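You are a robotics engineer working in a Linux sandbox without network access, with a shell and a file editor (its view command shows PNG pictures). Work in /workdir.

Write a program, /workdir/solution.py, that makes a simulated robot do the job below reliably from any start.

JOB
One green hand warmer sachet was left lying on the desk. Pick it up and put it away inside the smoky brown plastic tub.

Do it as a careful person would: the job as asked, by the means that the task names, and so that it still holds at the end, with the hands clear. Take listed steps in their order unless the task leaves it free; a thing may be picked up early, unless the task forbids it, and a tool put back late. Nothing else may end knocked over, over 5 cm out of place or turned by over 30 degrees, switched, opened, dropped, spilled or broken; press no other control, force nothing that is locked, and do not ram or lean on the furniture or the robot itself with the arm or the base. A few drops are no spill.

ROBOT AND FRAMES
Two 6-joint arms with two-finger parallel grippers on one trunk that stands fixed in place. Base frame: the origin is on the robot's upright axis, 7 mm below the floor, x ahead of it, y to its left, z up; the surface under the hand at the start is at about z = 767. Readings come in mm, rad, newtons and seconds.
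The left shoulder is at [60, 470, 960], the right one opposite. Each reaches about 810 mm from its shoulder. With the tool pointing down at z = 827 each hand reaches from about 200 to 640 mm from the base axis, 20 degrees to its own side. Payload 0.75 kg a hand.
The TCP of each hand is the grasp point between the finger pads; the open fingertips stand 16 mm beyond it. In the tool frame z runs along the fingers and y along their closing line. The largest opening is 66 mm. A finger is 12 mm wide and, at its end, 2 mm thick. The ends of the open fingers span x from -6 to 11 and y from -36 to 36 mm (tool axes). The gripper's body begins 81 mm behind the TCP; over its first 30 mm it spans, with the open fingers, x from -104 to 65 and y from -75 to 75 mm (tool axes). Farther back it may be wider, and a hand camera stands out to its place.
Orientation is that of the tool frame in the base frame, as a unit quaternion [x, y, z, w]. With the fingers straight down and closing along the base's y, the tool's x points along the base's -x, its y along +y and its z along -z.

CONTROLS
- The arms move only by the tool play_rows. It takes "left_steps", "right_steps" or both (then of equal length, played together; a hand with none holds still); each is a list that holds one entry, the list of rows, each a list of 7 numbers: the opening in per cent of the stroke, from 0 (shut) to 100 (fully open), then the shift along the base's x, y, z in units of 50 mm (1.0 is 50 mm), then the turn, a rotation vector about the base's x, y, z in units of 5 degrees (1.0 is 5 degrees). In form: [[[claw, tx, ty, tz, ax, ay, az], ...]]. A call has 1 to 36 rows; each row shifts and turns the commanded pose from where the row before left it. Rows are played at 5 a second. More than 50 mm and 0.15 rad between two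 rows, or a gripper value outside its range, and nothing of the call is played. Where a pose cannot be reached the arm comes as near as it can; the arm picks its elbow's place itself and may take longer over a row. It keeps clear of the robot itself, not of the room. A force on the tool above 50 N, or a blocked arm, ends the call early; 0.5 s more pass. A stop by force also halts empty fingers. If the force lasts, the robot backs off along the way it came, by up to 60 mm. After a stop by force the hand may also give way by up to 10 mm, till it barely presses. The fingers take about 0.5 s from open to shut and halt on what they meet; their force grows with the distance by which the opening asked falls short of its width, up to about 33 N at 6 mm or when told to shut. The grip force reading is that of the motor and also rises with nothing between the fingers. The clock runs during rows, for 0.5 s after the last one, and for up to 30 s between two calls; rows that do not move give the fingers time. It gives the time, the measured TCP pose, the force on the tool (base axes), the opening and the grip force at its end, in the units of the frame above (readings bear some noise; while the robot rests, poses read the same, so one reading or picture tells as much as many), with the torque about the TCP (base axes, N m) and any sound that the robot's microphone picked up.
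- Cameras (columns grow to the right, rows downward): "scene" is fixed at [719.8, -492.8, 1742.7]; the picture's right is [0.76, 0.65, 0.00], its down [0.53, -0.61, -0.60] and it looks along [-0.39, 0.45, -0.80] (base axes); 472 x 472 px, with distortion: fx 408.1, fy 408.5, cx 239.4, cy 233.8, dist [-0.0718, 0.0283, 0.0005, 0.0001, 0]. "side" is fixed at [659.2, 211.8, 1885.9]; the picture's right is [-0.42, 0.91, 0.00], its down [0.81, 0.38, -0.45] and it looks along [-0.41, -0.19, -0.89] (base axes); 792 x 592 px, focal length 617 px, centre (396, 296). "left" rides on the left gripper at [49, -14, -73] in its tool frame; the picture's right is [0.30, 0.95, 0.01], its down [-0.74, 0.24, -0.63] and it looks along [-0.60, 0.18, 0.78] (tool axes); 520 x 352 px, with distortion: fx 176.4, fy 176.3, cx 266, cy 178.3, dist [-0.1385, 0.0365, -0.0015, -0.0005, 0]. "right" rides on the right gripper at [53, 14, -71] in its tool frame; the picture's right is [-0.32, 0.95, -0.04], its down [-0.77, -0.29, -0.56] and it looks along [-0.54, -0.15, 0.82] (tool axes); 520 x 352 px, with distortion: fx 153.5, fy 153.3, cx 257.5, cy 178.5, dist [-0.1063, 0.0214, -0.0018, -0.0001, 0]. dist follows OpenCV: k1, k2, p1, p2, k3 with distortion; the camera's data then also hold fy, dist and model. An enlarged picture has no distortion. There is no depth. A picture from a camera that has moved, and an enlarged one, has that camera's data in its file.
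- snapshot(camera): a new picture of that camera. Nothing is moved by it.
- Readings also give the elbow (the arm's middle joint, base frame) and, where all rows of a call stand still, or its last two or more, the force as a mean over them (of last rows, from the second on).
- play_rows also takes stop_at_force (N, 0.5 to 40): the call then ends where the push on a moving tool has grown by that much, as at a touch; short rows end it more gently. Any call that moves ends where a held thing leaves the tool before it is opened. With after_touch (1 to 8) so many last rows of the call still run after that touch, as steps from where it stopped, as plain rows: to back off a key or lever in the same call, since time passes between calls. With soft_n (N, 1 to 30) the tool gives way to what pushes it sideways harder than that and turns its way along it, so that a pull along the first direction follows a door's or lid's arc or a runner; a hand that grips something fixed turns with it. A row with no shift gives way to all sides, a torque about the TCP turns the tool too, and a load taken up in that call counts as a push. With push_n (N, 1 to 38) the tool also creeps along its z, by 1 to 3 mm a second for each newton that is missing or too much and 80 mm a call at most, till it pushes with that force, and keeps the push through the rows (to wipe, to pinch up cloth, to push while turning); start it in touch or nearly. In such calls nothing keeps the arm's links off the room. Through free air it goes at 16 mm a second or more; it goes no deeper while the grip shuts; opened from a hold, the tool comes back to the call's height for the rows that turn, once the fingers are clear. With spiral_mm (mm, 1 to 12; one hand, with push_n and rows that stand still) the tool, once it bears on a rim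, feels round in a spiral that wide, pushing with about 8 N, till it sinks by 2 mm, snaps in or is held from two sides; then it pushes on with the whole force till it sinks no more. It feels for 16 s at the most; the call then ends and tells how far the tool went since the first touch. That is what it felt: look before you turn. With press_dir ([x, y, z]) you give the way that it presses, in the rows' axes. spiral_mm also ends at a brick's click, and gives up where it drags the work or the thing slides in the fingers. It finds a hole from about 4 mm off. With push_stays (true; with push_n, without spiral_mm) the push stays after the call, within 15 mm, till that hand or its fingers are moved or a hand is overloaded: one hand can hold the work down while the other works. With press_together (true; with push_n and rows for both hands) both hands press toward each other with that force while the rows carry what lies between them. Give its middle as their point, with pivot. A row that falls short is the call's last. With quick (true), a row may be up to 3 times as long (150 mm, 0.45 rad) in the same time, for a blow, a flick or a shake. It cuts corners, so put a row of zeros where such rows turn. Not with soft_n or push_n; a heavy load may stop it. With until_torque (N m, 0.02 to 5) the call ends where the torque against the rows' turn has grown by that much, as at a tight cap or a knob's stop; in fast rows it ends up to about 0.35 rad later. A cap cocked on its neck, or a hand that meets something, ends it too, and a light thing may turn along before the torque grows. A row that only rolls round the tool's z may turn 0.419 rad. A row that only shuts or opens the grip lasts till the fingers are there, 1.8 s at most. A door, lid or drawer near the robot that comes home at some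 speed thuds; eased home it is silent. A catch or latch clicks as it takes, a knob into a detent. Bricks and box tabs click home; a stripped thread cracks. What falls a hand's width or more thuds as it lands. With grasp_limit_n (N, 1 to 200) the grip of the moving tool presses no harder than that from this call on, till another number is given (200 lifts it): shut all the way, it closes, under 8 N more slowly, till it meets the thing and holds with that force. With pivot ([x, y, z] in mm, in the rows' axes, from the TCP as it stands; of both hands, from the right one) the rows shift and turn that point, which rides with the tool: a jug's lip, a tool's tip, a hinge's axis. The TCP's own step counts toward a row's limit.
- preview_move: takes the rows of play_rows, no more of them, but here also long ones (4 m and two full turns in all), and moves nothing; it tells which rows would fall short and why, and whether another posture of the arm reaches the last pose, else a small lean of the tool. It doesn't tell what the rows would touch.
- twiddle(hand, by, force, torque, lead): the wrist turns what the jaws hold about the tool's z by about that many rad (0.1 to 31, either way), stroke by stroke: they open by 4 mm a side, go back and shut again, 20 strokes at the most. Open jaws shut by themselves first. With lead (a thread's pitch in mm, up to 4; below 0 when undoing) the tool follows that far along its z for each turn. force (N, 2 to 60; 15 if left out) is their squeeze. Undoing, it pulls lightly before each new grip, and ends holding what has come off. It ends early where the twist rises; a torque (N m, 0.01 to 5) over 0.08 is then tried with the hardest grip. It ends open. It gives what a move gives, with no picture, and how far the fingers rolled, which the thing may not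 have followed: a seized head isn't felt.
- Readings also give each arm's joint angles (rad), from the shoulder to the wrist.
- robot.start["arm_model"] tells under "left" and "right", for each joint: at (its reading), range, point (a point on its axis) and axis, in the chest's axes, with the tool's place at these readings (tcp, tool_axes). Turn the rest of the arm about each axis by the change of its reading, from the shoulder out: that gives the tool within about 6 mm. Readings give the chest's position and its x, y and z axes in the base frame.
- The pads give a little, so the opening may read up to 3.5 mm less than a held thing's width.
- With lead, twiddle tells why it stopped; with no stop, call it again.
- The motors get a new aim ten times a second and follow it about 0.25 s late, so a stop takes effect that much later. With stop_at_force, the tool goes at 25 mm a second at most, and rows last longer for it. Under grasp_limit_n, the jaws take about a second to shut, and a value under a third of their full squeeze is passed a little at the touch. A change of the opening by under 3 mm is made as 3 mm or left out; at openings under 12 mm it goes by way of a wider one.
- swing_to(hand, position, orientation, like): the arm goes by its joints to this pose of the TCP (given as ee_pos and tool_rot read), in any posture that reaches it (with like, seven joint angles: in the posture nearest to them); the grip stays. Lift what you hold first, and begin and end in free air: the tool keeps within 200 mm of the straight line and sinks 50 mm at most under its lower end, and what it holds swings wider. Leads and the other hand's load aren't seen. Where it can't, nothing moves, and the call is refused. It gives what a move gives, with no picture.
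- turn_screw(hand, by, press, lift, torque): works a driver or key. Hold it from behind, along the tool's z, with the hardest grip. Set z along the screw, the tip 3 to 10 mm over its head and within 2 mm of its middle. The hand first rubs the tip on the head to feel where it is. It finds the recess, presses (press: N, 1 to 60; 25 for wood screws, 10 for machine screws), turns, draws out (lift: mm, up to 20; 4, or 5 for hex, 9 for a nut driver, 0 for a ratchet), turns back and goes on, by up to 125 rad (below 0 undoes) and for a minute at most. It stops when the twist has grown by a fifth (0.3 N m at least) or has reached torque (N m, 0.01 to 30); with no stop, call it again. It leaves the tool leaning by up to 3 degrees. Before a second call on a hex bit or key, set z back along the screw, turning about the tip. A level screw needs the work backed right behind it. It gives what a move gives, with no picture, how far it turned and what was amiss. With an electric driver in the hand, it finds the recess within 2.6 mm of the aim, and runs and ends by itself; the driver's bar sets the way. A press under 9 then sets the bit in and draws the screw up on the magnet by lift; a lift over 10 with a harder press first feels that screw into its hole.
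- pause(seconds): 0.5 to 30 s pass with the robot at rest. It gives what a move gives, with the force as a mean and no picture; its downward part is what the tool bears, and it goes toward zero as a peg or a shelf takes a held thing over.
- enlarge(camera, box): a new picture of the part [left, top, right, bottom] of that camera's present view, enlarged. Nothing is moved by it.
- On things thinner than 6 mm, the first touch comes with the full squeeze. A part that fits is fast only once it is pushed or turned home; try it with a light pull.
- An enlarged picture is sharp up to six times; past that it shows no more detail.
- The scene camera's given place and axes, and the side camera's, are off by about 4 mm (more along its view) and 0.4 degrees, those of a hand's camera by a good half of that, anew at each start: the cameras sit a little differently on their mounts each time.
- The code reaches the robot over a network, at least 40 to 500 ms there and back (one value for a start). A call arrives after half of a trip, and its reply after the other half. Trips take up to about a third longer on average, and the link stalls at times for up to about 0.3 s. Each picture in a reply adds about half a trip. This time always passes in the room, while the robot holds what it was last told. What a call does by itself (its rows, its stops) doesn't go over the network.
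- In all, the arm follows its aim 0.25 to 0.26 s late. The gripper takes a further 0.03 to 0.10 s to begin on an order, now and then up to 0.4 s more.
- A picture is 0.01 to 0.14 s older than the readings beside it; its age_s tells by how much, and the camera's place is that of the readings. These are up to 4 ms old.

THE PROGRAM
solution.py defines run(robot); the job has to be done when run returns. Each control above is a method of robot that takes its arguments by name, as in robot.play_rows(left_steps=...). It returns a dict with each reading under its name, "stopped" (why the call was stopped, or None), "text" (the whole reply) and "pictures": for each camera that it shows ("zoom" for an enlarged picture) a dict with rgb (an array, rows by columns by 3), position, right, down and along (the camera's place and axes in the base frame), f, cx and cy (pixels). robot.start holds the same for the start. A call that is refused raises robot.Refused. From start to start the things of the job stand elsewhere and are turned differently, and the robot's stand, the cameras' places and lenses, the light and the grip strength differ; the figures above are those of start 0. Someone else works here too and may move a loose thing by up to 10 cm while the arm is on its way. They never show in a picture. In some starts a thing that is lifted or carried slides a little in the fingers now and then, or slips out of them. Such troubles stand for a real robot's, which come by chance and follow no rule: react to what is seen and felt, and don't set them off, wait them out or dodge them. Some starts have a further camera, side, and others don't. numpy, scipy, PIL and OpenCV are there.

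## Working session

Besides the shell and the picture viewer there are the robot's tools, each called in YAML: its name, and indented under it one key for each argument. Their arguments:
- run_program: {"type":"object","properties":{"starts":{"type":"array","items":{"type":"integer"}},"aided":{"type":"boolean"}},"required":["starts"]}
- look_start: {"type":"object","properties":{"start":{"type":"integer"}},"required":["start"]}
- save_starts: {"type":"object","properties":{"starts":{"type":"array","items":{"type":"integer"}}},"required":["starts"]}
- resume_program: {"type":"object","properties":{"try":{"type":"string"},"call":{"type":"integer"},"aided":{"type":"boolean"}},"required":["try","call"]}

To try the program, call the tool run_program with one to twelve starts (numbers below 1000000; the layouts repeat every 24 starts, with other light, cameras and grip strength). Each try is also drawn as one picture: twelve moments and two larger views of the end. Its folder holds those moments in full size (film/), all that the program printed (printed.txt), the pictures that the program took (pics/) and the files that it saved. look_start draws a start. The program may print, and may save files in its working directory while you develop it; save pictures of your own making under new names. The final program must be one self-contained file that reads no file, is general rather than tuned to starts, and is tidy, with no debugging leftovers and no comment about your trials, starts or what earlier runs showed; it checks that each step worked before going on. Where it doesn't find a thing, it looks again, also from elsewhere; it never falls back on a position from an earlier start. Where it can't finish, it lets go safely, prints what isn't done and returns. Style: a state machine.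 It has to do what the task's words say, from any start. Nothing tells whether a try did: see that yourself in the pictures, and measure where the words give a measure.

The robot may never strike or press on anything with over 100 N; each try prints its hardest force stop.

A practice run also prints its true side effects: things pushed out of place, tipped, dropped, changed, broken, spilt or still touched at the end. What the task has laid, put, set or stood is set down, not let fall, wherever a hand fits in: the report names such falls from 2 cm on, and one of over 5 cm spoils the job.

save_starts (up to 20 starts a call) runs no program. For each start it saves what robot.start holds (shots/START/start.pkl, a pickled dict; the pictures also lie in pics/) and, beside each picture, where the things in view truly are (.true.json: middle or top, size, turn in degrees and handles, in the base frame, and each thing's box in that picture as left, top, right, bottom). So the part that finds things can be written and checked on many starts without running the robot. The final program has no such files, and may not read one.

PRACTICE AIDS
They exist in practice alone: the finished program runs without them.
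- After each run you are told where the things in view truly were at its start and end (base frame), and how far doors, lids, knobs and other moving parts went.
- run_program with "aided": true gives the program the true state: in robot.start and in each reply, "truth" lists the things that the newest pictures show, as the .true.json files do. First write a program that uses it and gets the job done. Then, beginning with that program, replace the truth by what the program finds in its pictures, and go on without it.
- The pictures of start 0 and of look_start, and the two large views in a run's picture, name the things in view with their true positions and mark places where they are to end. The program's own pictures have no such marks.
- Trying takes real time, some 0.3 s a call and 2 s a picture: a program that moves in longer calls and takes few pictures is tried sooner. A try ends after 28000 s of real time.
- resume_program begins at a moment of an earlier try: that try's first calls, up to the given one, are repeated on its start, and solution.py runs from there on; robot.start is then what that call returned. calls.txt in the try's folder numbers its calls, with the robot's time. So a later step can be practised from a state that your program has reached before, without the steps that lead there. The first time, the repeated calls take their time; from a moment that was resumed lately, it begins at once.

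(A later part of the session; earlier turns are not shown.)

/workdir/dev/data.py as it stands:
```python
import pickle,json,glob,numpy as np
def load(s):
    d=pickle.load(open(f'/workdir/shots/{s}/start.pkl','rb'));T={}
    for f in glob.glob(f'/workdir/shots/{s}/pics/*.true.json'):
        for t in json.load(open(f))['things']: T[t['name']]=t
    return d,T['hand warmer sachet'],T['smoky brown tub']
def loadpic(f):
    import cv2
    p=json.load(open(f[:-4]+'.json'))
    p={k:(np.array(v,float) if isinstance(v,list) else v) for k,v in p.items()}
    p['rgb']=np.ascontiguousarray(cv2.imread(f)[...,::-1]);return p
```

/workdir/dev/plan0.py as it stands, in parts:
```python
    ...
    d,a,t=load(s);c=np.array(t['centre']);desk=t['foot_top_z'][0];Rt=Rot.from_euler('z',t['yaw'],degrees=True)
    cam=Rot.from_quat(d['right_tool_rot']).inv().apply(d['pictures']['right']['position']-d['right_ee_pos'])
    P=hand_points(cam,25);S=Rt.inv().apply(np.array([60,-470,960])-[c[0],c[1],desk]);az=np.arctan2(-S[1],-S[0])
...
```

View /workdir/dev/m.png

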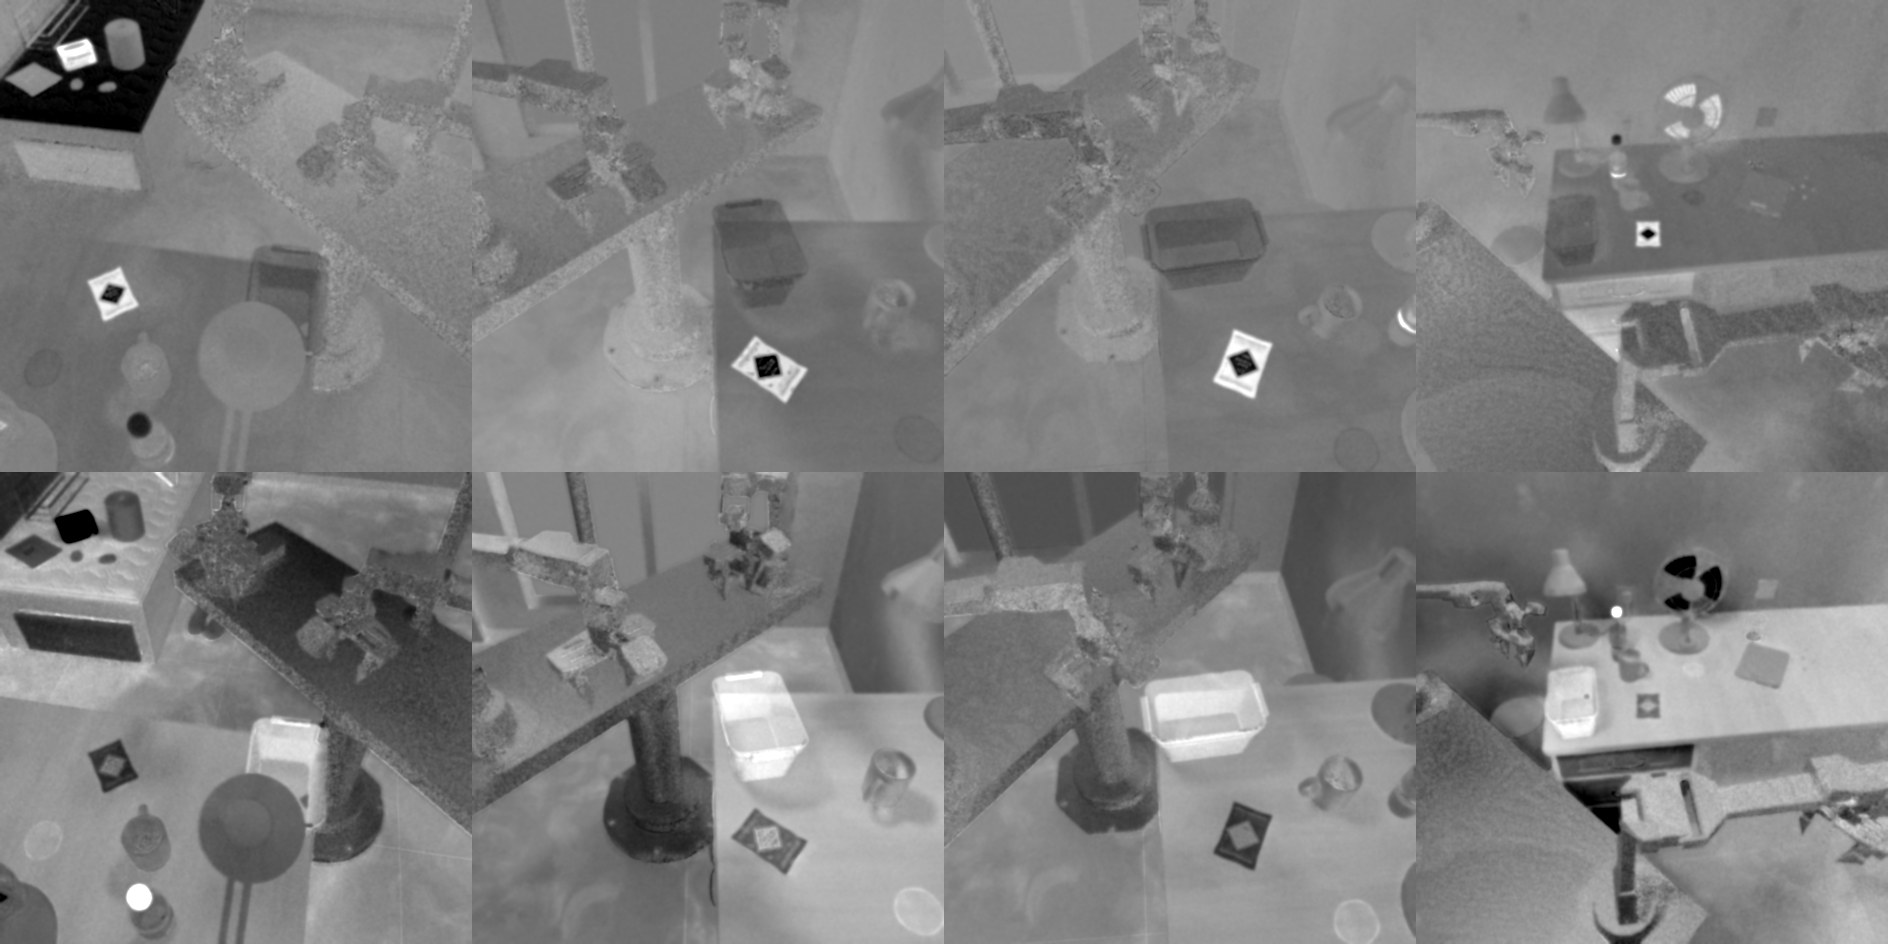

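```bash
cd /workdir; mkdir -p src; cat > src/a_head.py <<'E'
"""Put the green hand warmer sachet into the smoky brown tub.

The sachet is wider than the gripper but soft, so it is pinched up at one end,
carried hanging, and lowered onto the tub's floor before the fingers open.
Lengths are in mm, in the base frame unless said otherwise.
"""
from collections import namedtuple

import cv2
import numpy as np
from scipy.spatial.transform import Rotation as Rot

UP = np.array([0.0, 0.0, 1.0])
DESK_GUESS = 760.0                  # a desk's usual height; replaced by touch
SACHET_SIZE = (118.0, 82.0)
SACHET_THICKNESS = 6.0
TUB_HEIGHT = 122.0
TUB_RIM = (116.0, 77.0, 26.0)       # half length, half width, corner radius
TUB_MOUTH = (110.0, 72.0, 22.0)
TUB_FOOT = (93.0, 56.0, 20.0)
TUB_HANDLES = (127.0, 42.0, 4.0)


# ---------------------------------------------------------------- geometry

class Pose(namedtuple("Pose", "p R")):
    """A frame, given by its origin and its rotation."""

    def to_base(self, points):
        return self.R.apply(points) + self.p

    def to_local(self, points):
        return self.R.inv().apply(np.asarray(points) - self.p)

    def shifted(self, step):
        return Pose(self.p + step, self.R)


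def unit(v):
    return np.asarray(v, float) / max(np.linalg.norm(v), 1e-9)


def level(v):
    return np.asarray(v, float) * [1, 1, 0]


def about_z(angle):
    return Rot.from_rotvec(np.multiply.outer(angle, UP))


def heading(v):
    return np.arctan2(v[1], v[0])


def grid(*axes):
    return np.stack(np.meshgrid(*axes, indexing="ij"), -1).reshape(-1, len(axes)).astype(float)


def rounded_outline(half_length, half_width, radius):
    a = np.radians(np.add.outer([0, 90, 180, 270], np.linspace(0.1, 89.9, 7))).ravel()
    ring = np.c_[np.cos(a), np.sin(a)]
    return np.sign(ring) * [half_length - radius, half_width - radius] + radius * ring


def rounded_distance(x, y, half_length, half_width, radius):
    """Signed distance from a rounded rectangle, negative inside."""
    qx, qy = abs(x) - half_length + radius, abs(y) - half_width + radius
    outside = np.hypot(np.maximum(qx, 0), np.maximum(qy, 0))
    return outside + np.minimum(np.maximum(qx, qy), 0) - radius


def hull(points):
    """Convex hull of 2-D points, counter-clockwise."""
    return cv2.convexHull(np.ascontiguousarray(points, np.float32))[:, 0]

E
cat > src/b_vision.py <<'E'

# ------------------------------------------------------------------ vision

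class View:
    """A picture with its camera model and maps of colour ratios."""

    def __init__(self, picture):
        self.eye = np.array(picture["position"], float)
        self.axes = np.array([picture["right"], picture["down"], picture["along"]], float)
        self.focal = np.array([picture["f"], picture.get("fy", picture["f"])], float)
        self.centre = np.array([picture["cx"], picture["cy"]], float)
        self.dist = np.array(picture.get("dist", np.zeros(5)), float)
        smooth = cv2.GaussianBlur(np.asarray(picture["rgb"], np.float32), (0, 0), 0.9)
        red, green, blue = np.moveaxis(np.log(smooth + 6), 2, 0)
        self.size = np.array(green.shape[::-1])
        bright = green >= np.median(green)
        self.light, self.green, self.brown = (
            m - np.median(m[bright]) for m in (green, green - red, red - blue))

    def pixels(self, points):
        """Pixels of points (..., 3); NaN where a point is out of sight."""
        local = (points - self.eye) @ self.axes.T
        depth = np.maximum(local[..., 2], 1e-3)
        x, y = local[..., 0] / depth, local[..., 1] / depth
        k1, k2, p1, p2, k3 = self.dist
        r2 = x * x + y * y
        gain = 1 + r2 * (k1 + r2 * (k2 + r2 * k3))
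        uv = np.stack([x * gain + 2 * p1 * x * y + p2 * (r2 + 2 * x * x),
                       y * gain + 2 * p2 * x * y + p1 * (r2 + 2 * y * y)], -1)
        uv = uv * self.focal + self.centre
        uv[(r2 > 8) | ((uv < 0) | (uv > self.size - 1)).any(-1)] = np.nan
        return uv

    def on_plane(self, pixels, height):
        """Where the rays through the pixels meet a level plane."""
        matrix = np.array([[self.focal[0], 0, self.centre[0]],
                           [0, self.focal[1], self.centre[1]], [0, 0, 1]])
        flat = cv2.undistortPointsIter(np.asarray(pixels, float).reshape(-1, 1, 2), matrix,
                                       self.dist, None, None, (cv2.TERM_CRITERIA_COUNT, 30, 0))
        rays = np.c_[flat[:, 0], np.ones(len(flat))] @ self.axes
        return self.eye + rays * ((height - self.eye[2]) / np.minimum(rays[:, 2:], -0.05))

    def sample(self, image, points):
        """Values of a map at points (n, m, 3); NaN where out of sight."""
        uv = np.nan_to_num(self.pixels(points), nan=-9).astype(np.float32)
        return cv2.remap(image, uv, None, cv2.INTER_LINEAR, borderValue=(np.nan,) * 4)


Patch = namedtuple("Patch", "centre outline share printed cut")


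def green_mask(view):
    mask = (view.green > 0.11) & (view.green + view.brown > -0.02) & (view.light > -1.1)
    mask = cv2.morphologyEx(mask.astype(np.uint8), cv2.MORPH_OPEN, np.ones((3, 3)))
    return cv2.morphologyEx(mask, cv2.MORPH_CLOSE, np.ones((5, 5)))


def green_patches(view, height):
    """Green regions of a view, laid onto a level plane.

    share is the area over that of a flat sachet, printed tells whether the purple
    print shows, and cut whether the picture's border crosses the region.
    """
    mask = green_mask(view)
    contours, _ = cv2.findContours(mask, cv2.RETR_EXTERNAL, cv2.CHAIN_APPROX_NONE)
    patches = []
    for contour in contours:
        inside = cv2.fillPoly(np.zeros_like(mask), [cv2.convexHull(contour)], 1) > 0
        green = inside & (mask > 0)
        if green.sum() < 40 or np.percentile(view.green[green], 75) < 0.16:
            continue
        pixels = contour[:, 0]
        outline = hull(view.on_plane(pixels, height)[:, :2])
        m = cv2.moments(outline)
        if m["m00"] > 1:
            patches.append(Patch(np.array([m["m10"] / m["m00"], m["m01"] / m["m00"], height]),
                                 outline, m["m00"] / np.prod(SACHET_SIZE),
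                                 np.mean((view.green + view.brown)[inside] < -0.04) > 0.03,
                                 bool(((pixels < 2) | (pixels > view.size - 3)).any())))
    return patches


def tub_silhouette(tub, eye):
    """Points of the tub's outline as seen from eye, and their outward normals (tub frame)."""
    eye = tub.to_local(eye)
    rim_height = TUB_HEIGHT - 2
    foot = eye[:2] + (rounded_outline(*TUB_FOOT) - eye[:2]) * (1 - rim_height / eye[2])
    corners = hull(np.vstack([rounded_outline(*TUB_RIM), foot]))
    corners = np.vstack([corners, corners[:1]])
    arc = np.r_[0, np.cumsum(np.linalg.norm(np.diff(corners, axis=0), axis=1))]
    at = np.linspace(0, arc[-1], 100, endpoint=False)
    x, y = np.interp(at, arc, corners[:, 0]), np.interp(at, arc, corners[:, 1])
    points = np.c_[x, y, np.full(len(at), rim_height)]
    normals = np.cross(np.roll(points, -1, 0) - np.roll(points, 1, 0), UP)
    on_handle = rounded_distance(x, y, *TUB_HANDLES) < 0
    points[on_handle, 0] = np.sign(x[on_handle]) * TUB_HANDLES[0]
    return points, normals / np.linalg.norm(normals, axis=1, keepdims=True)


def tub_scores(view, tub, changes, gap):
    """For each change of pose, how much of the outline is browner and darker inside.

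    A change is a shift and a rotation vector about the middle of the rim.
    """
    points, normals = tub_silhouette(tub, view.eye)
    turns = (Rot.from_rotvec(changes[:, 3:]) * tub.R).as_matrix().transpose(0, 2, 1)
    middles = tub.to_base(TUB_HEIGHT * UP) + changes[:, None, :3]
    maps = np.dstack([view.brown, view.light])
    inner, outer = (view.sample(maps, (points + side * normals - TUB_HEIGHT * UP) @ turns + middles)
                    for side in (-gap, gap))
    browner = np.clip((inner[..., 0] - outer[..., 0]) / 0.10, -0.5, 1)
    darker = np.clip((outer[..., 1] - inner[..., 1]) / 0.20, 0, 1)
    usable = (outer[..., 1] > -0.9) & (inner[..., 1] > -1.2)
    return np.where(usable, browner * (0.4 + 0.6 * darker), 0).mean(1)


def changed(tub, change):
    turned = Rot.from_rotvec(change[3:]) * tub.R
    return Pose(tub.to_base(TUB_HEIGHT * UP) + change[:3] - turned.apply(TUB_HEIGHT * UP), turned)


def fit_tub(view, tub, spread, caution=0.0):
    """Refine the tub's pose by a narrowing random search; return it with its score."""
    rng = np.random.default_rng(0)
    mean, cov = np.zeros(6), 1.5 * np.eye(6)
    for gap in np.geomspace(10, 3, 12):
        trials = rng.multivariate_normal(mean, cov, 1200)
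        scores = tub_scores(view, tub, trials * spread, gap)
        best = np.argsort(caution * (trials ** 2).sum(1) - scores)[:60]
        mean, cov = trials[best].mean(0), 1.5 * np.cov(trials[best].T) + 1e-3 * np.eye(6)
    return changed(tub, mean * spread), scores[best].mean()


def search_tub(view, desk):
    """The upright tub that best explains a view, with its score."""
    xs, ys = np.arange(150, 950, 6), np.arange(-900, 900, 6)
    cells = grid(xs, ys, [desk + 0.7 * TUB_HEIGHT]).reshape(len(xs), len(ys), 3)
    not_pink = view.green + view.brown > 0
    brown = np.nan_to_num(view.sample(np.clip(view.brown, 0, 0.4) * not_pink, cells))
    blobs = cv2.GaussianBlur(brown, (0, 0), 7) - 0.7 * cv2.GaussianBlur(brown, (0, 0), 25)
    offsets = np.arange(-84, 85, 7)
    shifts = grid(offsets, offsets, [0], [0], [0], [0])
    found = []
    for _ in range(3):
        spot = cells.reshape(-1, 3)[blobs.argmax()]
        blobs[np.linalg.norm(cells - spot, axis=2) < 130] = -1
        for yaw in np.radians(np.arange(0, 180, 6)):
            tub = Pose(level(spot) + desk * UP, about_z(yaw))
            scores = tub_scores(view, tub, shifts, 7)
            found.append((changed(tub, shifts[scores.argmax()]), scores.max()))
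    found.sort(key=lambda f: -f[1])
    return max((fit_tub(view, tub, np.array([6, 6, 0, 0, 0, 0.06])) for tub, _ in found[:3]),
               key=lambda f: f[1])

E
cat > dev/evalv.py <<'E'
import sys,time; sys.path.insert(0,'dev')
from data import *; from mont import *
exec(open('src/a_head.py').read()+open('src/b_vision.py').read())
np.set_printoptions(precision=0,suppress=True)
def terr(tub,t):
    return tub.p[:2]-t['centre'][:2],(np.degrees(heading(tub.R.apply([1,0,0])))-t['yaw']+90)%180-90
if __name__=='__main__':
  for s in range(int(sys.argv[1]),int(sys.argv[2])):
    d,a,t=load(s);o=''
    for cam in('scene','side'):
        if cam not in d['pictures']: continue
        v=View(d['pictures'][cam]);desk=t['foot_top_z'][0]
        t0=time.time();tub,sc=search_tub(v,desk);e,y=terr(tub,t)
        o+=f' | T{e} {y:.0f} s{sc:.2f} '+' '.join(f"S{np.linalg.norm(p.centre[:2]-a['centre'][:2]):.0f}/{p.share:.2f}{'p'*int(p.printed)}{'c'*p.cut}" for p in green_patches(v,desk+4))
    print(s,o)
  print(time.time()-t0)
E
python3 dev/evalv.py 0 40
```

```text
0  | T[-1.  1.] -1 s0.50 S2/0.90p | T[ 8. -3.] -0 s0.82 S8/0.96p
1  | T[1. 3.] -0 s0.73 S423/0.03 S2/0.98p | T[4. 3.] -0 s0.93 S5/1.02p S445/0.12p
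2  | T[-3.  6.] -1 s0.35 S9/0.99p | T[-3. -0.] -1 s0.85 S4/0.98p
3  | T[-1.  6.] 0 s0.56 S7/0.98p | T[-2. -7.] 1 s0.62 S3/1.01p
4  | T[4. 2.] 1 s0.68 S4/0.96p | T[ 6. -2.] 0 s0.82 S5/0.98p S448/0.05p
5  | T[-12.  10.] 2 s0.78 S12/1.00p S357/0.13c | T[-1. -0.] 0 s0.49 S4/1.01p S355/0.07p
6  | T[-0. -1.] -2 s0.58 S1/0.97p | T[-1.  1.] -0 s0.92 S2/1.01p S414/0.12p
7  | T[-6.  9.] -2 s0.48 S7/1.02p | T[1. 2.] 0 s0.48 S3/1.00p S302/0.02
8  | T[-5. -2.] -2 s0.65 S287/0.01c S9/0.97p | T[ 0. -3.] -1 s0.56 S304/0.02 S3/1.02p
9  | T[4. 8.] -1 s0.61 S3/0.98p | T[-2.  1.] 1 s0.68 S5/1.00p S378/0.05
10  | T[6. 2.] 0 s0.71 S5/0.99p | T[-3.  0.] 0 s0.87 S484/0.02 S3/1.00p
11  | T[-2. -1.] -2 s0.67 S3/0.98p | T[-2. -1.] 1 s0.57 S3/1.00p
12  | T[-0.  1.] 1 s0.79 S301/0.08 S1/0.99p | T[ 3. -1.] 0 s0.83 S324/0.02p S2/0.95p
13  | T[ 2. -7.] 1 s0.63 S5/0.98p | T[2. 0.] 1 s0.72 S463/0.02 S1/0.98p
14  | T[ 2. -0.] 1 s0.85 S5/1.01p | T[4. 7.] 0 s0.62 S7/0.98p
15  | T[ 5. -7.] 1 s0.79 S8/0.96p | T[ 3. -1.] 0 s0.74 S2/0.98p
16  | T[-13.   3.] 1 s0.66 S4/1.00p | T[-0. -4.] 1 s0.87 S4/0.99p
17  | T[ 1. -1.] 1 s0.72 S4/0.98p | T[-1. -2.] 1 s0.39 S6/1.01p
18  | T[ 1. -3.] 0 s0.64 S5/1.02p | T[-1.  5.] 1 s0.74 S6/0.97p S384/0.07p
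19  | T[-2.  6.] 1 s0.81 S3/0.98p | T[1. 2.] -0 s0.92 S2/0.99p
20  | T[-0.  8.] 1 s0.64 S5/1.02p | T[-1.  5.] 1 s0.77 S4/1.01p
21  | T[-3. -9.] -2 s0.49 S9/1.03p | T[-1. -5.] -0 s0.69 S5/0.99p
22  | T[ 5. -1.] -0 s0.53 S6/0.96p | T[-7. -4.] -0 s0.95 S8/0.98p
23  | T[-4.  2.] 0 s0.39 S10/0.83p S340/0.10 | T[-3.  1.] -0 s0.76 S2/0.98p
24  | T[-3.  0.] 2 s0.71 S3/0.94p | T[-3.  1.] 0 s0.95 S3/0.99p
25  | T[-5.  5.] 2 s0.66 S6/0.98p | T[-4.  7.] 0 s0.80 S10/0.97p
26  | T[-1. -2.] 19 s0.38 S10/0.91p | T[ 3. -6.] 0 s0.88 S5/0.94p
27  | T[7. 9.] -1 s0.61 S11/0.94p | T[-2.  3.] -1 s0.59 S4/1.01p S431/0.11p
28  | T[-10.   5.] -2 s0.63 S8/1.02p | T[-3. -3.] -1 s0.79 S5/0.99p S434/0.02
29  | T[-7.  2.] 0 s0.60 S4/1.03p | T[-6. -3.] 0 s0.62 S9/1.04p
30  | T[-4.  5.] -2 s0.66 S5/0.97p | T[4. 2.] -0 s0.93 S4/1.03p
31  | T[1. 1.] 1 s0.62 S2/1.02p S321/0.14pc | T[ 1. -1.] -1 s0.70 S0/1.03p
32  | T[-2.  1.] -1 s0.73 S3/0.98p S320/0.02c | T[-4. -0.] 2 s0.72 S6/0.96p
33  | T[-4. -3.] 2 s0.72 S31/0.38p S32/0.42p | T[ 1. -1.] 0 s0.65 S1/0.94p S399/0.08
34  | T[2. 4.] 2 s0.83 S5/1.01p | T[1. 9.] -1 s0.57 S7/0.97p
35  | T[-1.  2.] -0 s0.77 S2/0.96p | T[ 4. -5.] 0 s0.89 S5/0.98p
36  | T[10. -3.] -0 s0.40 S34/0.32p S37/0.37p S422/0.31 | T[ 6. -5.] 1 s0.86 S322/0.01 S8/0.99p
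37  | T[5. 9.] 0 s0.65 S8/0.96p S573/0.24c | T[11.  3.] -0 s0.66 S9/0.98p
38  | T[ 5. -1.] 2 s0.64 S4/0.92p S421/0.16 | T[-2.  2.] 0 s0.91 S3/0.96p S344/0.03p
39  | T[ 1. -1.] 0 s0.74 S3/1.04p | T[ 0. -1.] -0 s0.72 S431/0.06p S2/1.02p
1.427905559539795
```

```bash
cd /workdir; python3 - <<'E'
s=open('src/b_vision.py').read()
a=s.index('Patch = namedtuple');b=s.index('def tub_silhouette')
s=s[:a]+'''class Patch:
    """A green region of a view, laid onto a level plane."""

    def __init__(self, view, pixels, height):
        self.view, self.pixels = view, pixels
        self.outline = hull(view.on_plane(pixels, height)[:, :2])
        m = cv2.moments(self.outline)
        area = max(m["m00"], 1e-6)
        self.centre = np.array([m["m10"] / area, m["m01"] / area, height])
        self.share = area / np.prod(SACHET_SIZE)
        self.span = 2 * cv2.minEnclosingCircle(self.outline)[1]
        self.cut = bool(((pixels < 2) | (pixels > view.size - 3)).any())

    def extent(self, direction):
        """How far the patch reaches from its centre along a direction."""
        return ((self.outline - self.centre[:2]) @ direction[:2]).max()

    def edge(self, direction):
        """How far a ray from the centre runs before it leaves the patch."""
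        sides = np.roll(self.outline, -1, 0) - self.outline
        normals = np.c_[sides[:, 1], -sides[:, 0]]
        gaps = ((self.outline - self.centre[:2]) * normals).sum(1)
        rates = normals @ direction[:2]
        return (gaps[rates > 0] / rates[rates > 0]).min()


def green_mask(view):
    mask = (view.green > 0.10) & (view.green + view.brown > -0.02) & (view.light > -1.1)
    mask = cv2.morphologyEx(mask.astype(np.uint8), cv2.MORPH_OPEN, np.ones((3, 3)))
    return cv2.morphologyEx(mask, cv2.MORPH_CLOSE, np.ones((5, 5)))


def green_patches(view, height):
    """The green regions of a view; pieces that fit into one sachet are joined."""
    mask = green_mask(view)
    contours, _ = cv2.findContours(mask, cv2.RETR_EXTERNAL, cv2.CHAIN_APPROX_NONE)
    patches = []
    for contour in sorted(contours, key=cv2.contourArea, reverse=True)[:12]:
        inside = (cv2.fillPoly(np.zeros_like(mask), [contour], 1) & mask) > 0
        if cv2.contourArea(contour) < 25 or np.percentile(view.green[inside], 75) < 0.14:
            continue
        for i, patch in enumerate(patches):
            joined = Patch(view, np.vstack([patch.pixels, contour[:, 0]]), height)
            if joined.span < 1.15 * np.hypot(*SACHET_SIZE) and joined.share < 1.25:
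                patches[i] = joined
                break
        else:
            patches.append(Patch(view, contour[:, 0], height))
    return patches


def bare_share(patch, spot):
    """How much of the ground round a spot looks like the desk beside the patch."""
    view = patch.view
    ring = about_z(np.linspace(0, 2 * np.pi, 24, endpoint=False)).apply([1, 0, 0])
    beside = view.sample(view.brown, (patch.centre + 80 * ring)[None])
    around = spot + np.multiply.outer([20, 40, 60], ring)
    if np.isnan(beside).all():
        return 0.0
    like_desk = abs(view.sample(view.brown, around) - np.nanmedian(beside)) < 0.05
    return np.mean(like_desk | (view.sample(view.green, around) > 0.10))


'''+s[b:]
open('src/b_vision.py','w').write(s)
E
cat > src/c_arm.py <<'E'

# -------------------------------------------------------------------- arms

DOWN = Rot.from_quat([0, 1, 0, 0])
TIP = np.array([2.5, 0.0, 16.0])        # middle of the fingertips, from the TCP
WRIST = np.array([-2.5, 0.0, -216.0])   # from the fingertips
LINK = 303.0                            # upper arm and forearm alike
REACH = 590.0                           # shoulder to wrist, short of a straight elbow
STROKE = 66.0


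def tool_turn(yaw, lean):
    """Fingers down, turned by yaw about the vertical, then leaned by a level rotation vector."""
    return Rot.from_rotvec(lean) * about_z(yaw) * DOWN


class Arm:
    """One arm. Its poses are those of the fingertips, with the tool's axes."""

    def __init__(self, robot, side):
        self.robot, self.side, self.reading = robot, side, robot.start
        self.opening = STROKE
        self.shoulder = np.add(robot.start["chest position"],
                               robot.start["arm_model"][side]["point"][1])
        self.camera = self.pose.to_local(robot.start["pictures"][side]["position"])

    @property
    def pose(self):
        turn = Rot.from_quat(self.reading[self.side + "_tool_rot"])
        return Pose(self.reading[self.side + "_ee_pos"] + turn.apply(TIP), turn)

    @property
    def width(self):
        return self.reading[self.side + "_width"]

    def body(self, opening):
        """Points on the outside of fingers, rail, wrist and both camera housings."""
        y = opening / 2
        edges = [([-8, y + 2, 0], [-32, y + 27, -71], 5), ([8, y + 2, 0], [31, y + 27, -71], 5),
                 ([-27, 75, -96], [26, 75, -96], 3), ([-27, 75, -118], [26, 75, -118], 3),
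                 ([-29, 56, -96], [-37, 0, -96], 4), ([28, 56, -96], [34, 0, -96], 4),
                 ([-98, 26, -114], [-57, 26, -134], 4), ([-107, 26, -134], [-98, 0, -114], 2),
                 ([26, 30, -120], [26, 30, -216], 4), ([-35, 30, -120], [-30, 30, -216], 4)]
        half = np.vstack([np.linspace(*edge) for edge in edges])
        housing = np.array([[7, 8, 0], [14, 8, -12], [-5, 8, -8]])
        return np.vstack([half, half * [1, -1, 1],
                          self.camera + housing, self.camera + housing * [1, -1, 1]])

    def outward(self, point):
        return unit(level(point - self.shoulder))

    def reaches(self, tips, turn, reach=REACH):
        """Whether the wrist is within reach and bent enough to stay steerable."""
        wrist = np.atleast_2d(tips) + turn.apply(WRIST) - self.shoulder
        far, flat = np.linalg.norm(wrist, axis=1), np.linalg.norm(wrist[:, :2], axis=1)
        forearm = np.arctan2(wrist[:, 2], flat) - np.arccos(np.minimum(far / (2 * LINK), 1))
        fingers = turn.apply(UP)
        bend = forearm - np.arctan2(fingers[2], wrist[:, :2] @ fingers[:2] / flat)
        return (far <= reach) & (flat > 170) & (bend > 0.3)

    def within_reach(self, pose):
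        """The pose, leaned outward about the fingertips as far as the arm's length needs."""
        step = Rot.from_rotvec(0.005 * np.cross(self.outward(pose.p), UP))
        for _ in range(240):
            if np.linalg.norm(pose.to_base(WRIST) - self.shoulder) <= REACH:
                break
            pose = Pose(pose.p, step * pose.R)
        return pose

    def coordinates(self, pose):
        """Position, yaw and lean; the yaw is kept within half a turn of the arm's own."""
        fingers = pose.R.apply(UP)
        lean = unit(np.cross(-UP, fingers)) * np.arccos(np.clip(-fingers[2], -1, 1))
        yaw = heading((Rot.from_rotvec(-lean) * pose.R).apply([-1, 0, 0]))
        own = heading(self.outward(pose.p))
        return np.r_[pose.p, own + (yaw - own + np.pi) % (2 * np.pi) - np.pi, lean]

    def play(self, steps, **options):
        """Play steps (shift in mm, turn in rad); False if the robot stopped them."""
        scale = [50] * 3 + [np.radians(5)] * 3
        rows = [[100 * self.opening / STROKE, *map(float, step / scale)] for step in steps]
        for first in range(0, len(rows), 36):
            options[self.side + "_steps"] = [rows[first:first + 36]]
            self.reading = self.robot.play_rows(**options)
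            if self.reading["stopped"]:
                return False
        return True

    def grip(self, opening, rows=3, **options):
        self.opening = opening
        return self.play(np.zeros((rows, 6)), **options)

    def move(self, *waypoints, pace=25.0, **options):
        """Go through the waypoints at pace mm a row; False if the robot stopped on the way."""
        path = [self.pose]
        marks = [self.coordinates(pose) for pose in (self.pose, *waypoints)]
        for a, b in zip(marks, marks[1:]):
            count = max(np.linalg.norm(b[:3] - a[:3]) / pace, np.linalg.norm(b[3:] - a[3:]) / 0.09)
            for c in np.linspace(a, b, int(count) + 2)[1:]:
                path.append(self.within_reach(Pose(c[:3], tool_turn(c[3], c[4:]))))
        steps = []
        for a, b in zip(path, path[1:]):
            step = np.r_[b.to_base(-TIP) - a.to_base(-TIP), (b.R * a.R.inv()).as_rotvec()]
            parts = int(np.linalg.norm(step[3:]) / 0.13) + 1
            steps += [step / parts] * parts
        return self.play(steps + [np.zeros(6)], **options)

    def settle(self, target, tolerance=4.0, tries=4):
        """Make up for the soft joints until the readings agree with the target."""
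        for _ in range(tries):
            if np.linalg.norm(self.pose.p - target.p) <= tolerance or not self.move(target, pace=8):
                break
        return np.linalg.norm(self.pose.p - target.p)

E
cat > src/d_plan.py <<'E'

# ---------------------------------------------------------------- planning

PINCH_OPENING = 56.0
BITE = 42.0                 # how much of the sachet's end is gathered between the fingers
RELEASE_OPENING = 48.0
PRESS = {"push_n": 8, "press_dir": [0, 0, -1]}

# end: direction from the sachet's middle to the pinched end; hang: length that will hang
# under the fingers; sides: how far it will stick out along the tool's x
Grasp = namedtuple("Grasp", "pose end hang sides")


def grasp_on(patch, turn, end):
    """The pinch with one finger BITE inside the sachet's end and the other beyond it."""
    inner = max(patch.edge(end) - BITE, -10.0)
    across = unit(level(turn.apply([1, 0, 0])))
    return Grasp(Pose(patch.centre + (inner + PINCH_OPENING / 2) * end, turn), end,
                 inner + patch.extent(-end), (-patch.extent(-across), patch.extent(across)))


def tub_clearance(tub, points):
    """The least distance of points from the tub, taken as a solid."""
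    x, y, z = tub.to_local(points).T
    aside = np.minimum(rounded_distance(x, y, *TUB_RIM), rounded_distance(x, y, *TUB_HANDLES))
    aside += 20 * np.clip(0.85 - z / TUB_HEIGHT, 0, 1)
    return np.maximum(aside, z - TUB_HEIGHT).min()


def plan_grasp(arm, patch, tub, failed):
    """The best reachable pinch: clear of the tub, over bare desk, leaving a long narrow tail."""
    body, options = arm.body(PINCH_OPENING), []
    for roll in np.arange(-110, 111, 5):
        yaw = heading(arm.outward(patch.centre)) + np.radians(roll)
        closing = about_z(yaw).apply([0, 1, 0])
        for end in (closing, -closing):
            flat = grasp_on(patch, tool_turn(yaw, np.zeros(3)), end)
            cost = (0.35 * np.ptp(flat.sides) - 0.4 * min(flat.hang, 76) + 0.12 * abs(roll)
                    - 40 * bare_share(patch, flat.pose.p + PINCH_OPENING / 2 * end)
                    + sum(15 * max(end @ other, 0) ** 8 for other in failed))
            for tilt in range(0, 56, 5):
                pose = Pose(flat.pose.p, tool_turn(yaw, -np.radians(tilt) * closing))
                room = tub_clearance(tub, pose.to_base(body))
                if room > 0 and arm.reaches(pose.p, pose.R, REACH - 8)[0]:
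                    options.append((cost + 0.012 * tilt ** 2 + 2 * max(30 - room, 0),
                                    flat._replace(pose=pose)))
    return min(options, key=lambda option: option[0])[1] if options else None


def lowest_heights(spots, points, margin):
    """How low the fingertips may sink at each spot before a point nears the tub (tub frame)."""
    x, y = spots[:, :1] + points[:, 0], spots[:, 1:] + points[:, 1]
    wall = (rounded_distance(x, y, *TUB_MOUTH) + margin) / 19 + 1
    ground = np.clip(wall * TUB_HEIGHT, 3, TUB_HEIGHT + margin)
    ground[rounded_distance(x, y, TUB_HANDLES[0], *TUB_RIM[1:]) > margin] = 0
    return (ground - points[:, 2]).max(1)


def plan_place(arm, tub, grasp, turns=None):
    """The reachable hand pose that takes the sachet deepest into the tub with room to spare."""
    if turns is None:
        own = heading(arm.outward(tub.p))
        angles = np.radians(grid(range(-120, 121, 10), range(0, 41, 5), range(-15, 16, 5)))
        turns = [tool_turn(own + roll, about_z(own).apply([aside, -out, 0]))
                 for roll, out, aside in angles]
    goal = max(0.5 * grasp.hang, 20)
    tail = [[0.7 * side, 0, 0] for side in grasp.sides]
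    body = np.vstack([arm.body(RELEASE_OPENING), tail])
    spots = grid(range(-48, 49, 6), range(-24, 25, 6))
    held_yaw = arm.coordinates(grasp.pose)[3]
    best, best_cost = None, np.inf
    for turn in turns:
        points = (tub.R.inv() * turn).apply(body)
        tight, roomy = (np.maximum(lowest_heights(spots, points, m), goal) for m in (11, 22))
        tips = tub.to_base(np.c_[spots, tight])
        c = arm.coordinates(Pose(tub.p, turn))
        costs = (tight + 0.3 * roomy + 0.08 * np.linalg.norm(spots * [1, 2], axis=1)
                 + 12 * np.linalg.norm(c[4:]) + 2 * abs(c[3] - held_yaw))
        costs[~arm.reaches(tips, turn, REACH - 2)] = np.inf
        if costs.min() < best_cost:
            best, best_cost = Pose(tips[costs.argmin()], turn), costs.min()
    return best

E
cat > dev/exp1.py <<'E'
import pickle
LOG=open('log.txt','w')
np.set_printoptions(precision=1,suppress=True,linewidth=200)
def log(*a): print(*a,file=LOG,flush=True)
class Spy:
    def __init__(s,r): s.r=r;s.start=r.start;s.Refused=r.Refused;s.T={};s.note(r.start)
    def note(s,r):
        for t in r.get('truth') or []: s.T[t['name']]=t
    def __getattr__(s,n):
        def f(**k):
            r=getattr(s.r,n)(**k);s.note(r)
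            if n=='play_rows' and 'right_steps' in k:
                log('   ',r['time_s'],np.array(k['right_steps'][0])[:,1:4].sum(0)*50,'->',r['right_ee_pos'],'F',r['right_force'],'w',r['right_width'],r['right_gripper_force'],r['stopped'] or '','S',s.T.get('hand warmer sachet',{}).get('centre'),'T',s.T.get('smoky brown tub',{}).get('centre'))
            return r
        return f
def run(robot):
    robot=Spy(robot)
    arm,oth=Arm(robot,'right'),Arm(robot,'left')
    v=View(robot.start['pictures']['scene']);desk=DESK_GUESS
    tub,sc=max((search_tub(View(robot.start['pictures'][c]),desk) for c in('scene','side')),key=lambda f:f[1])
    patch=max(green_patches(v,desk+4),key=lambda p:p.share)
    oth.move(oth.pose.shifted(50*UP),Pose(np.array([260,440,1130.]),DOWN),pace=35)
    see=lambda:View(robot.snapshot(camera='right')['pictures']['right'])
    for attempt in range(4):
        g=plan_grasp(arm,patch,tub,[])
        look=Pose(g.pose.to_base([-21,0,-80]),g.pose.R)
        top=desk+200
        log('grasp',g.pose.p,np.degrees(arm.coordinates(g.pose)[3:]),g.end,g.hang,g.sides)
        arm.move(Pose(np.r_[arm.pose.p[:2],max(top,arm.pose.p[2])],arm.pose.R),Pose(np.r_[look.p[:2],top],look.R),look);arm.settle(look,8)
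        robot.pause(seconds=1)
        new=min([p for p in green_patches(see(),desk+4) if p.share>.2],key=lambda p:np.linalg.norm(p.centre-patch.centre))
        log('look',new.centre,new.share,new.cut,'old',patch.centre)
        moved=np.linalg.norm(new.centre-patch.centre);patch=new
        if moved>35: continue
        g=grasp_on(patch,g.pose.R,g.end)
        arm.move(g.pose.shifted(50*UP),g.pose.shifted(22*UP),pace=10);arm.settle(g.pose.shifted(22*UP),5,2)
        for k in range(5):
            z=arm.pose.p[2];arm.grip(PINCH_OPENING,6,**PRESS)
            if z-arm.pose.p[2]<1.2 and k:break
        log('touch',arm.pose.p,'aim',g.pose.p);see();desk=arm.pose.p[2]-4
        arm.grip(0,5,**PRESS)
        arm.move(arm.pose.shifted(130*UP),pace=12)
        see();log('PINCH',arm.width)
        if arm.width>.4:break
        arm.grip(66)
    tub=Pose(level(tub.p)+desk*UP,tub.R)
    pl=plan_place(arm,tub,g);top=desk+TUB_HEIGHT+g.hang+30
    log('place',tub.to_local(pl.p),np.degrees(arm.coordinates(pl)[3:]))
    a=Pose(np.r_[arm.pose.p[:2],top],g.pose.R);b=Pose(np.r_[pl.p[:2],top],pl.R)
    arm.move(a,pace=15);arm.settle(a,10);arm.move(b,pace=18);arm.settle(b,8)
    v=see();tub0=tub;tub,sc=fit_tub(v,tub,np.array([12,12,8,.05,.05,.05]),.003)
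    log('TUBFIT',sc,tub.to_base(122*UP)-tub0.to_base(122*UP),np.degrees((tub.R*tub0.R.inv()).as_rotvec()));D=[(tub0.p,tub0.R,tub.p,tub.R)]
    pl=plan_place(arm,tub,g,[Rot.from_rotvec(np.radians(w))*pl.R for w in grid(*[[-10,-5,0,5,10]]*3)])
    log('place',tub.to_local(pl.p),np.degrees(arm.coordinates(pl)[3:]))
    up=tub.R.apply(UP);mid=pl.shifted(55*up)
    arm.move(pl.shifted((top-pl.p[2])*up),mid,pace=10);arm.settle(mid)
    v=see();tub,sc=fit_tub(v,tub,np.array([5,5,4,.025,.025,.025]),.003)
    log('TUBFIT',sc,tub.to_base(122*UP)-tub0.to_base(122*UP),np.degrees((tub.R*tub0.R.inv()).as_rotvec()));D+=[(tub0.p,tub0.R,tub.p,tub.R)]
    pl=plan_place(arm,tub,g,[Rot.from_rotvec(np.radians(w))*pl.R for w in grid(*[[-3,0,3]]*3)])
    log('place',tub.to_local(pl.p),np.degrees(arm.coordinates(pl)[3:]))
    arm.move(pl.shifted(45*up),pl,pace=6);arm.settle(pl,4,2);log('at',tub.to_local(arm.pose.p))
    see();log('BEFORE',robot.T['hand warmer sachet']['centre'],desk)
    for w in(15,30,RELEASE_OPENING):arm.grip(w,2)
    arm.move(pl.shifted(150*up),pace=10);see();log('AFTER',robot.T['hand warmer sachet']['centre'])
    pickle.dump(D,open('fit.pkl','wb'))
E
cat src/[a-d]_*.py dev/exp1.py > solution.py; python3 - <<'E'
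import sys,time; sys.path.insert(0,'dev')
from data import *
exec(''.join(open(f).read() for f in sorted(glob.glob('src/[a-d]_*.py'))))
np.set_printoptions(precision=0,suppress=True)
class R: pass
for s in [0,1,2,3,7,9,11,13,14,16,17,19,20,22,33,36]:
    r=R();r.start,a,t=load(s);arm=Arm(r,'right');desk=t['foot_top_z'][0]
    tub=Pose(level(t['centre'])+desk*UP,about_z(np.radians(t['yaw'])))
    p=max(green_patches(View(r.start['pictures']['scene']),desk+4),key=lambda p:p.share)
    t0=time.time();g=plan_grasp(arm,p,tub,[]);t1=time.time();pl=plan_place(arm,tub,g);t2=time.time()
    c=arm.coordinates(g.pose);d=arm.coordinates(pl)
    print(s,'%.2f roll %.0f tilt %.0f hang %.0f'%(p.share,np.degrees(c[3]-heading(arm.outward(g.pose.p))),np.degrees(np.linalg.norm(c[4:])),g.hang),np.array(g.sides),'| place',tub.to_local(pl.p),'roll %.0f tilt %.0f'%(np.degrees(d[3]-heading(arm.outward(pl.p))),np.degrees(np.linalg.norm(d[4:]))),'%.1f %.1f'%(t1-t0,t2-t1))
E
```

```text
0 0.92 roll 68 tilt 10 hang 74 [-39.  40.] | place [-0. -6. 37.] roll 69 tilt 5 0.1 1.0
1 0.98 roll -1 tilt 25 hang 78 [-42.  42.] | place [-42.  12.  73.] roll -22 tilt 25 0.1 1.0
2 0.99 roll -32 tilt 15 hang 78 [-44.  43.] | place [-42.   6.  40.] roll -98 tilt 35 0.1 1.0
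3 0.98 roll 52 tilt 5 hang 74 [-69.  70.] | place [ 0.  0. 37.] roll 80 tilt 0 0.1 1.0
7 1.02 roll -47 tilt 10 hang 88 [-56.  56.] | place [ 0.  0. 44.] roll -30 tilt 7 0.1 1.0
9 0.98 roll 37 tilt 30 hang 77 [-42.  42.] | place [42. -6. 74.] roll -22 tilt 25 0.1 1.0
11 0.98 roll -95 tilt 0 hang 76 [-41.  41.] | place [36. -0. 38.] roll -109 tilt 30 0.1 1.0
13 1.00 roll 53 tilt 10 hang 79 [-42.  42.] | place [ 0.  0. 40.] roll -30 tilt 0 0.1 1.0
14 1.01 roll -16 tilt 15 hang 78 [-43.  43.] | place [42.  0. 68.] roll -11 tilt 20 0.1 1.0
16 1.00 roll 4 tilt 30 hang 80 [-44.  42.] | place [36.  0. 40.] roll 90 tilt 30 0.1 1.0
17 0.98 roll -74 tilt 5 hang 87 [-55.  55.] | place [12.  0. 44.] roll -100 tilt 15 0.1 1.1
19 0.99 roll 16 tilt 0 hang 81 [-68.  68.] | place [24.  6. 48.] roll -20 tilt 11 0.1 1.0
20 1.03 roll 74 tilt 10 hang 80 [-46.  46.] | place [-48.   6.  49.] roll -99 tilt 40 0.1 1.0
22 0.97 roll -26 tilt 25 hang 89 [-57.  57.] | place [ 6. -6. 64.] roll -20 tilt 22 0.1 1.0
33 0.91 roll 37 tilt 25 hang 74 [-42.  40.] | place [42. -6. 74.] roll -22 tilt 25 0.1 1.1
36 0.90 roll -31 tilt 0 hang 75 [-41.  42.] | place [ 0.  0. 37.] roll -100 tilt 5 0.1 1.0
```

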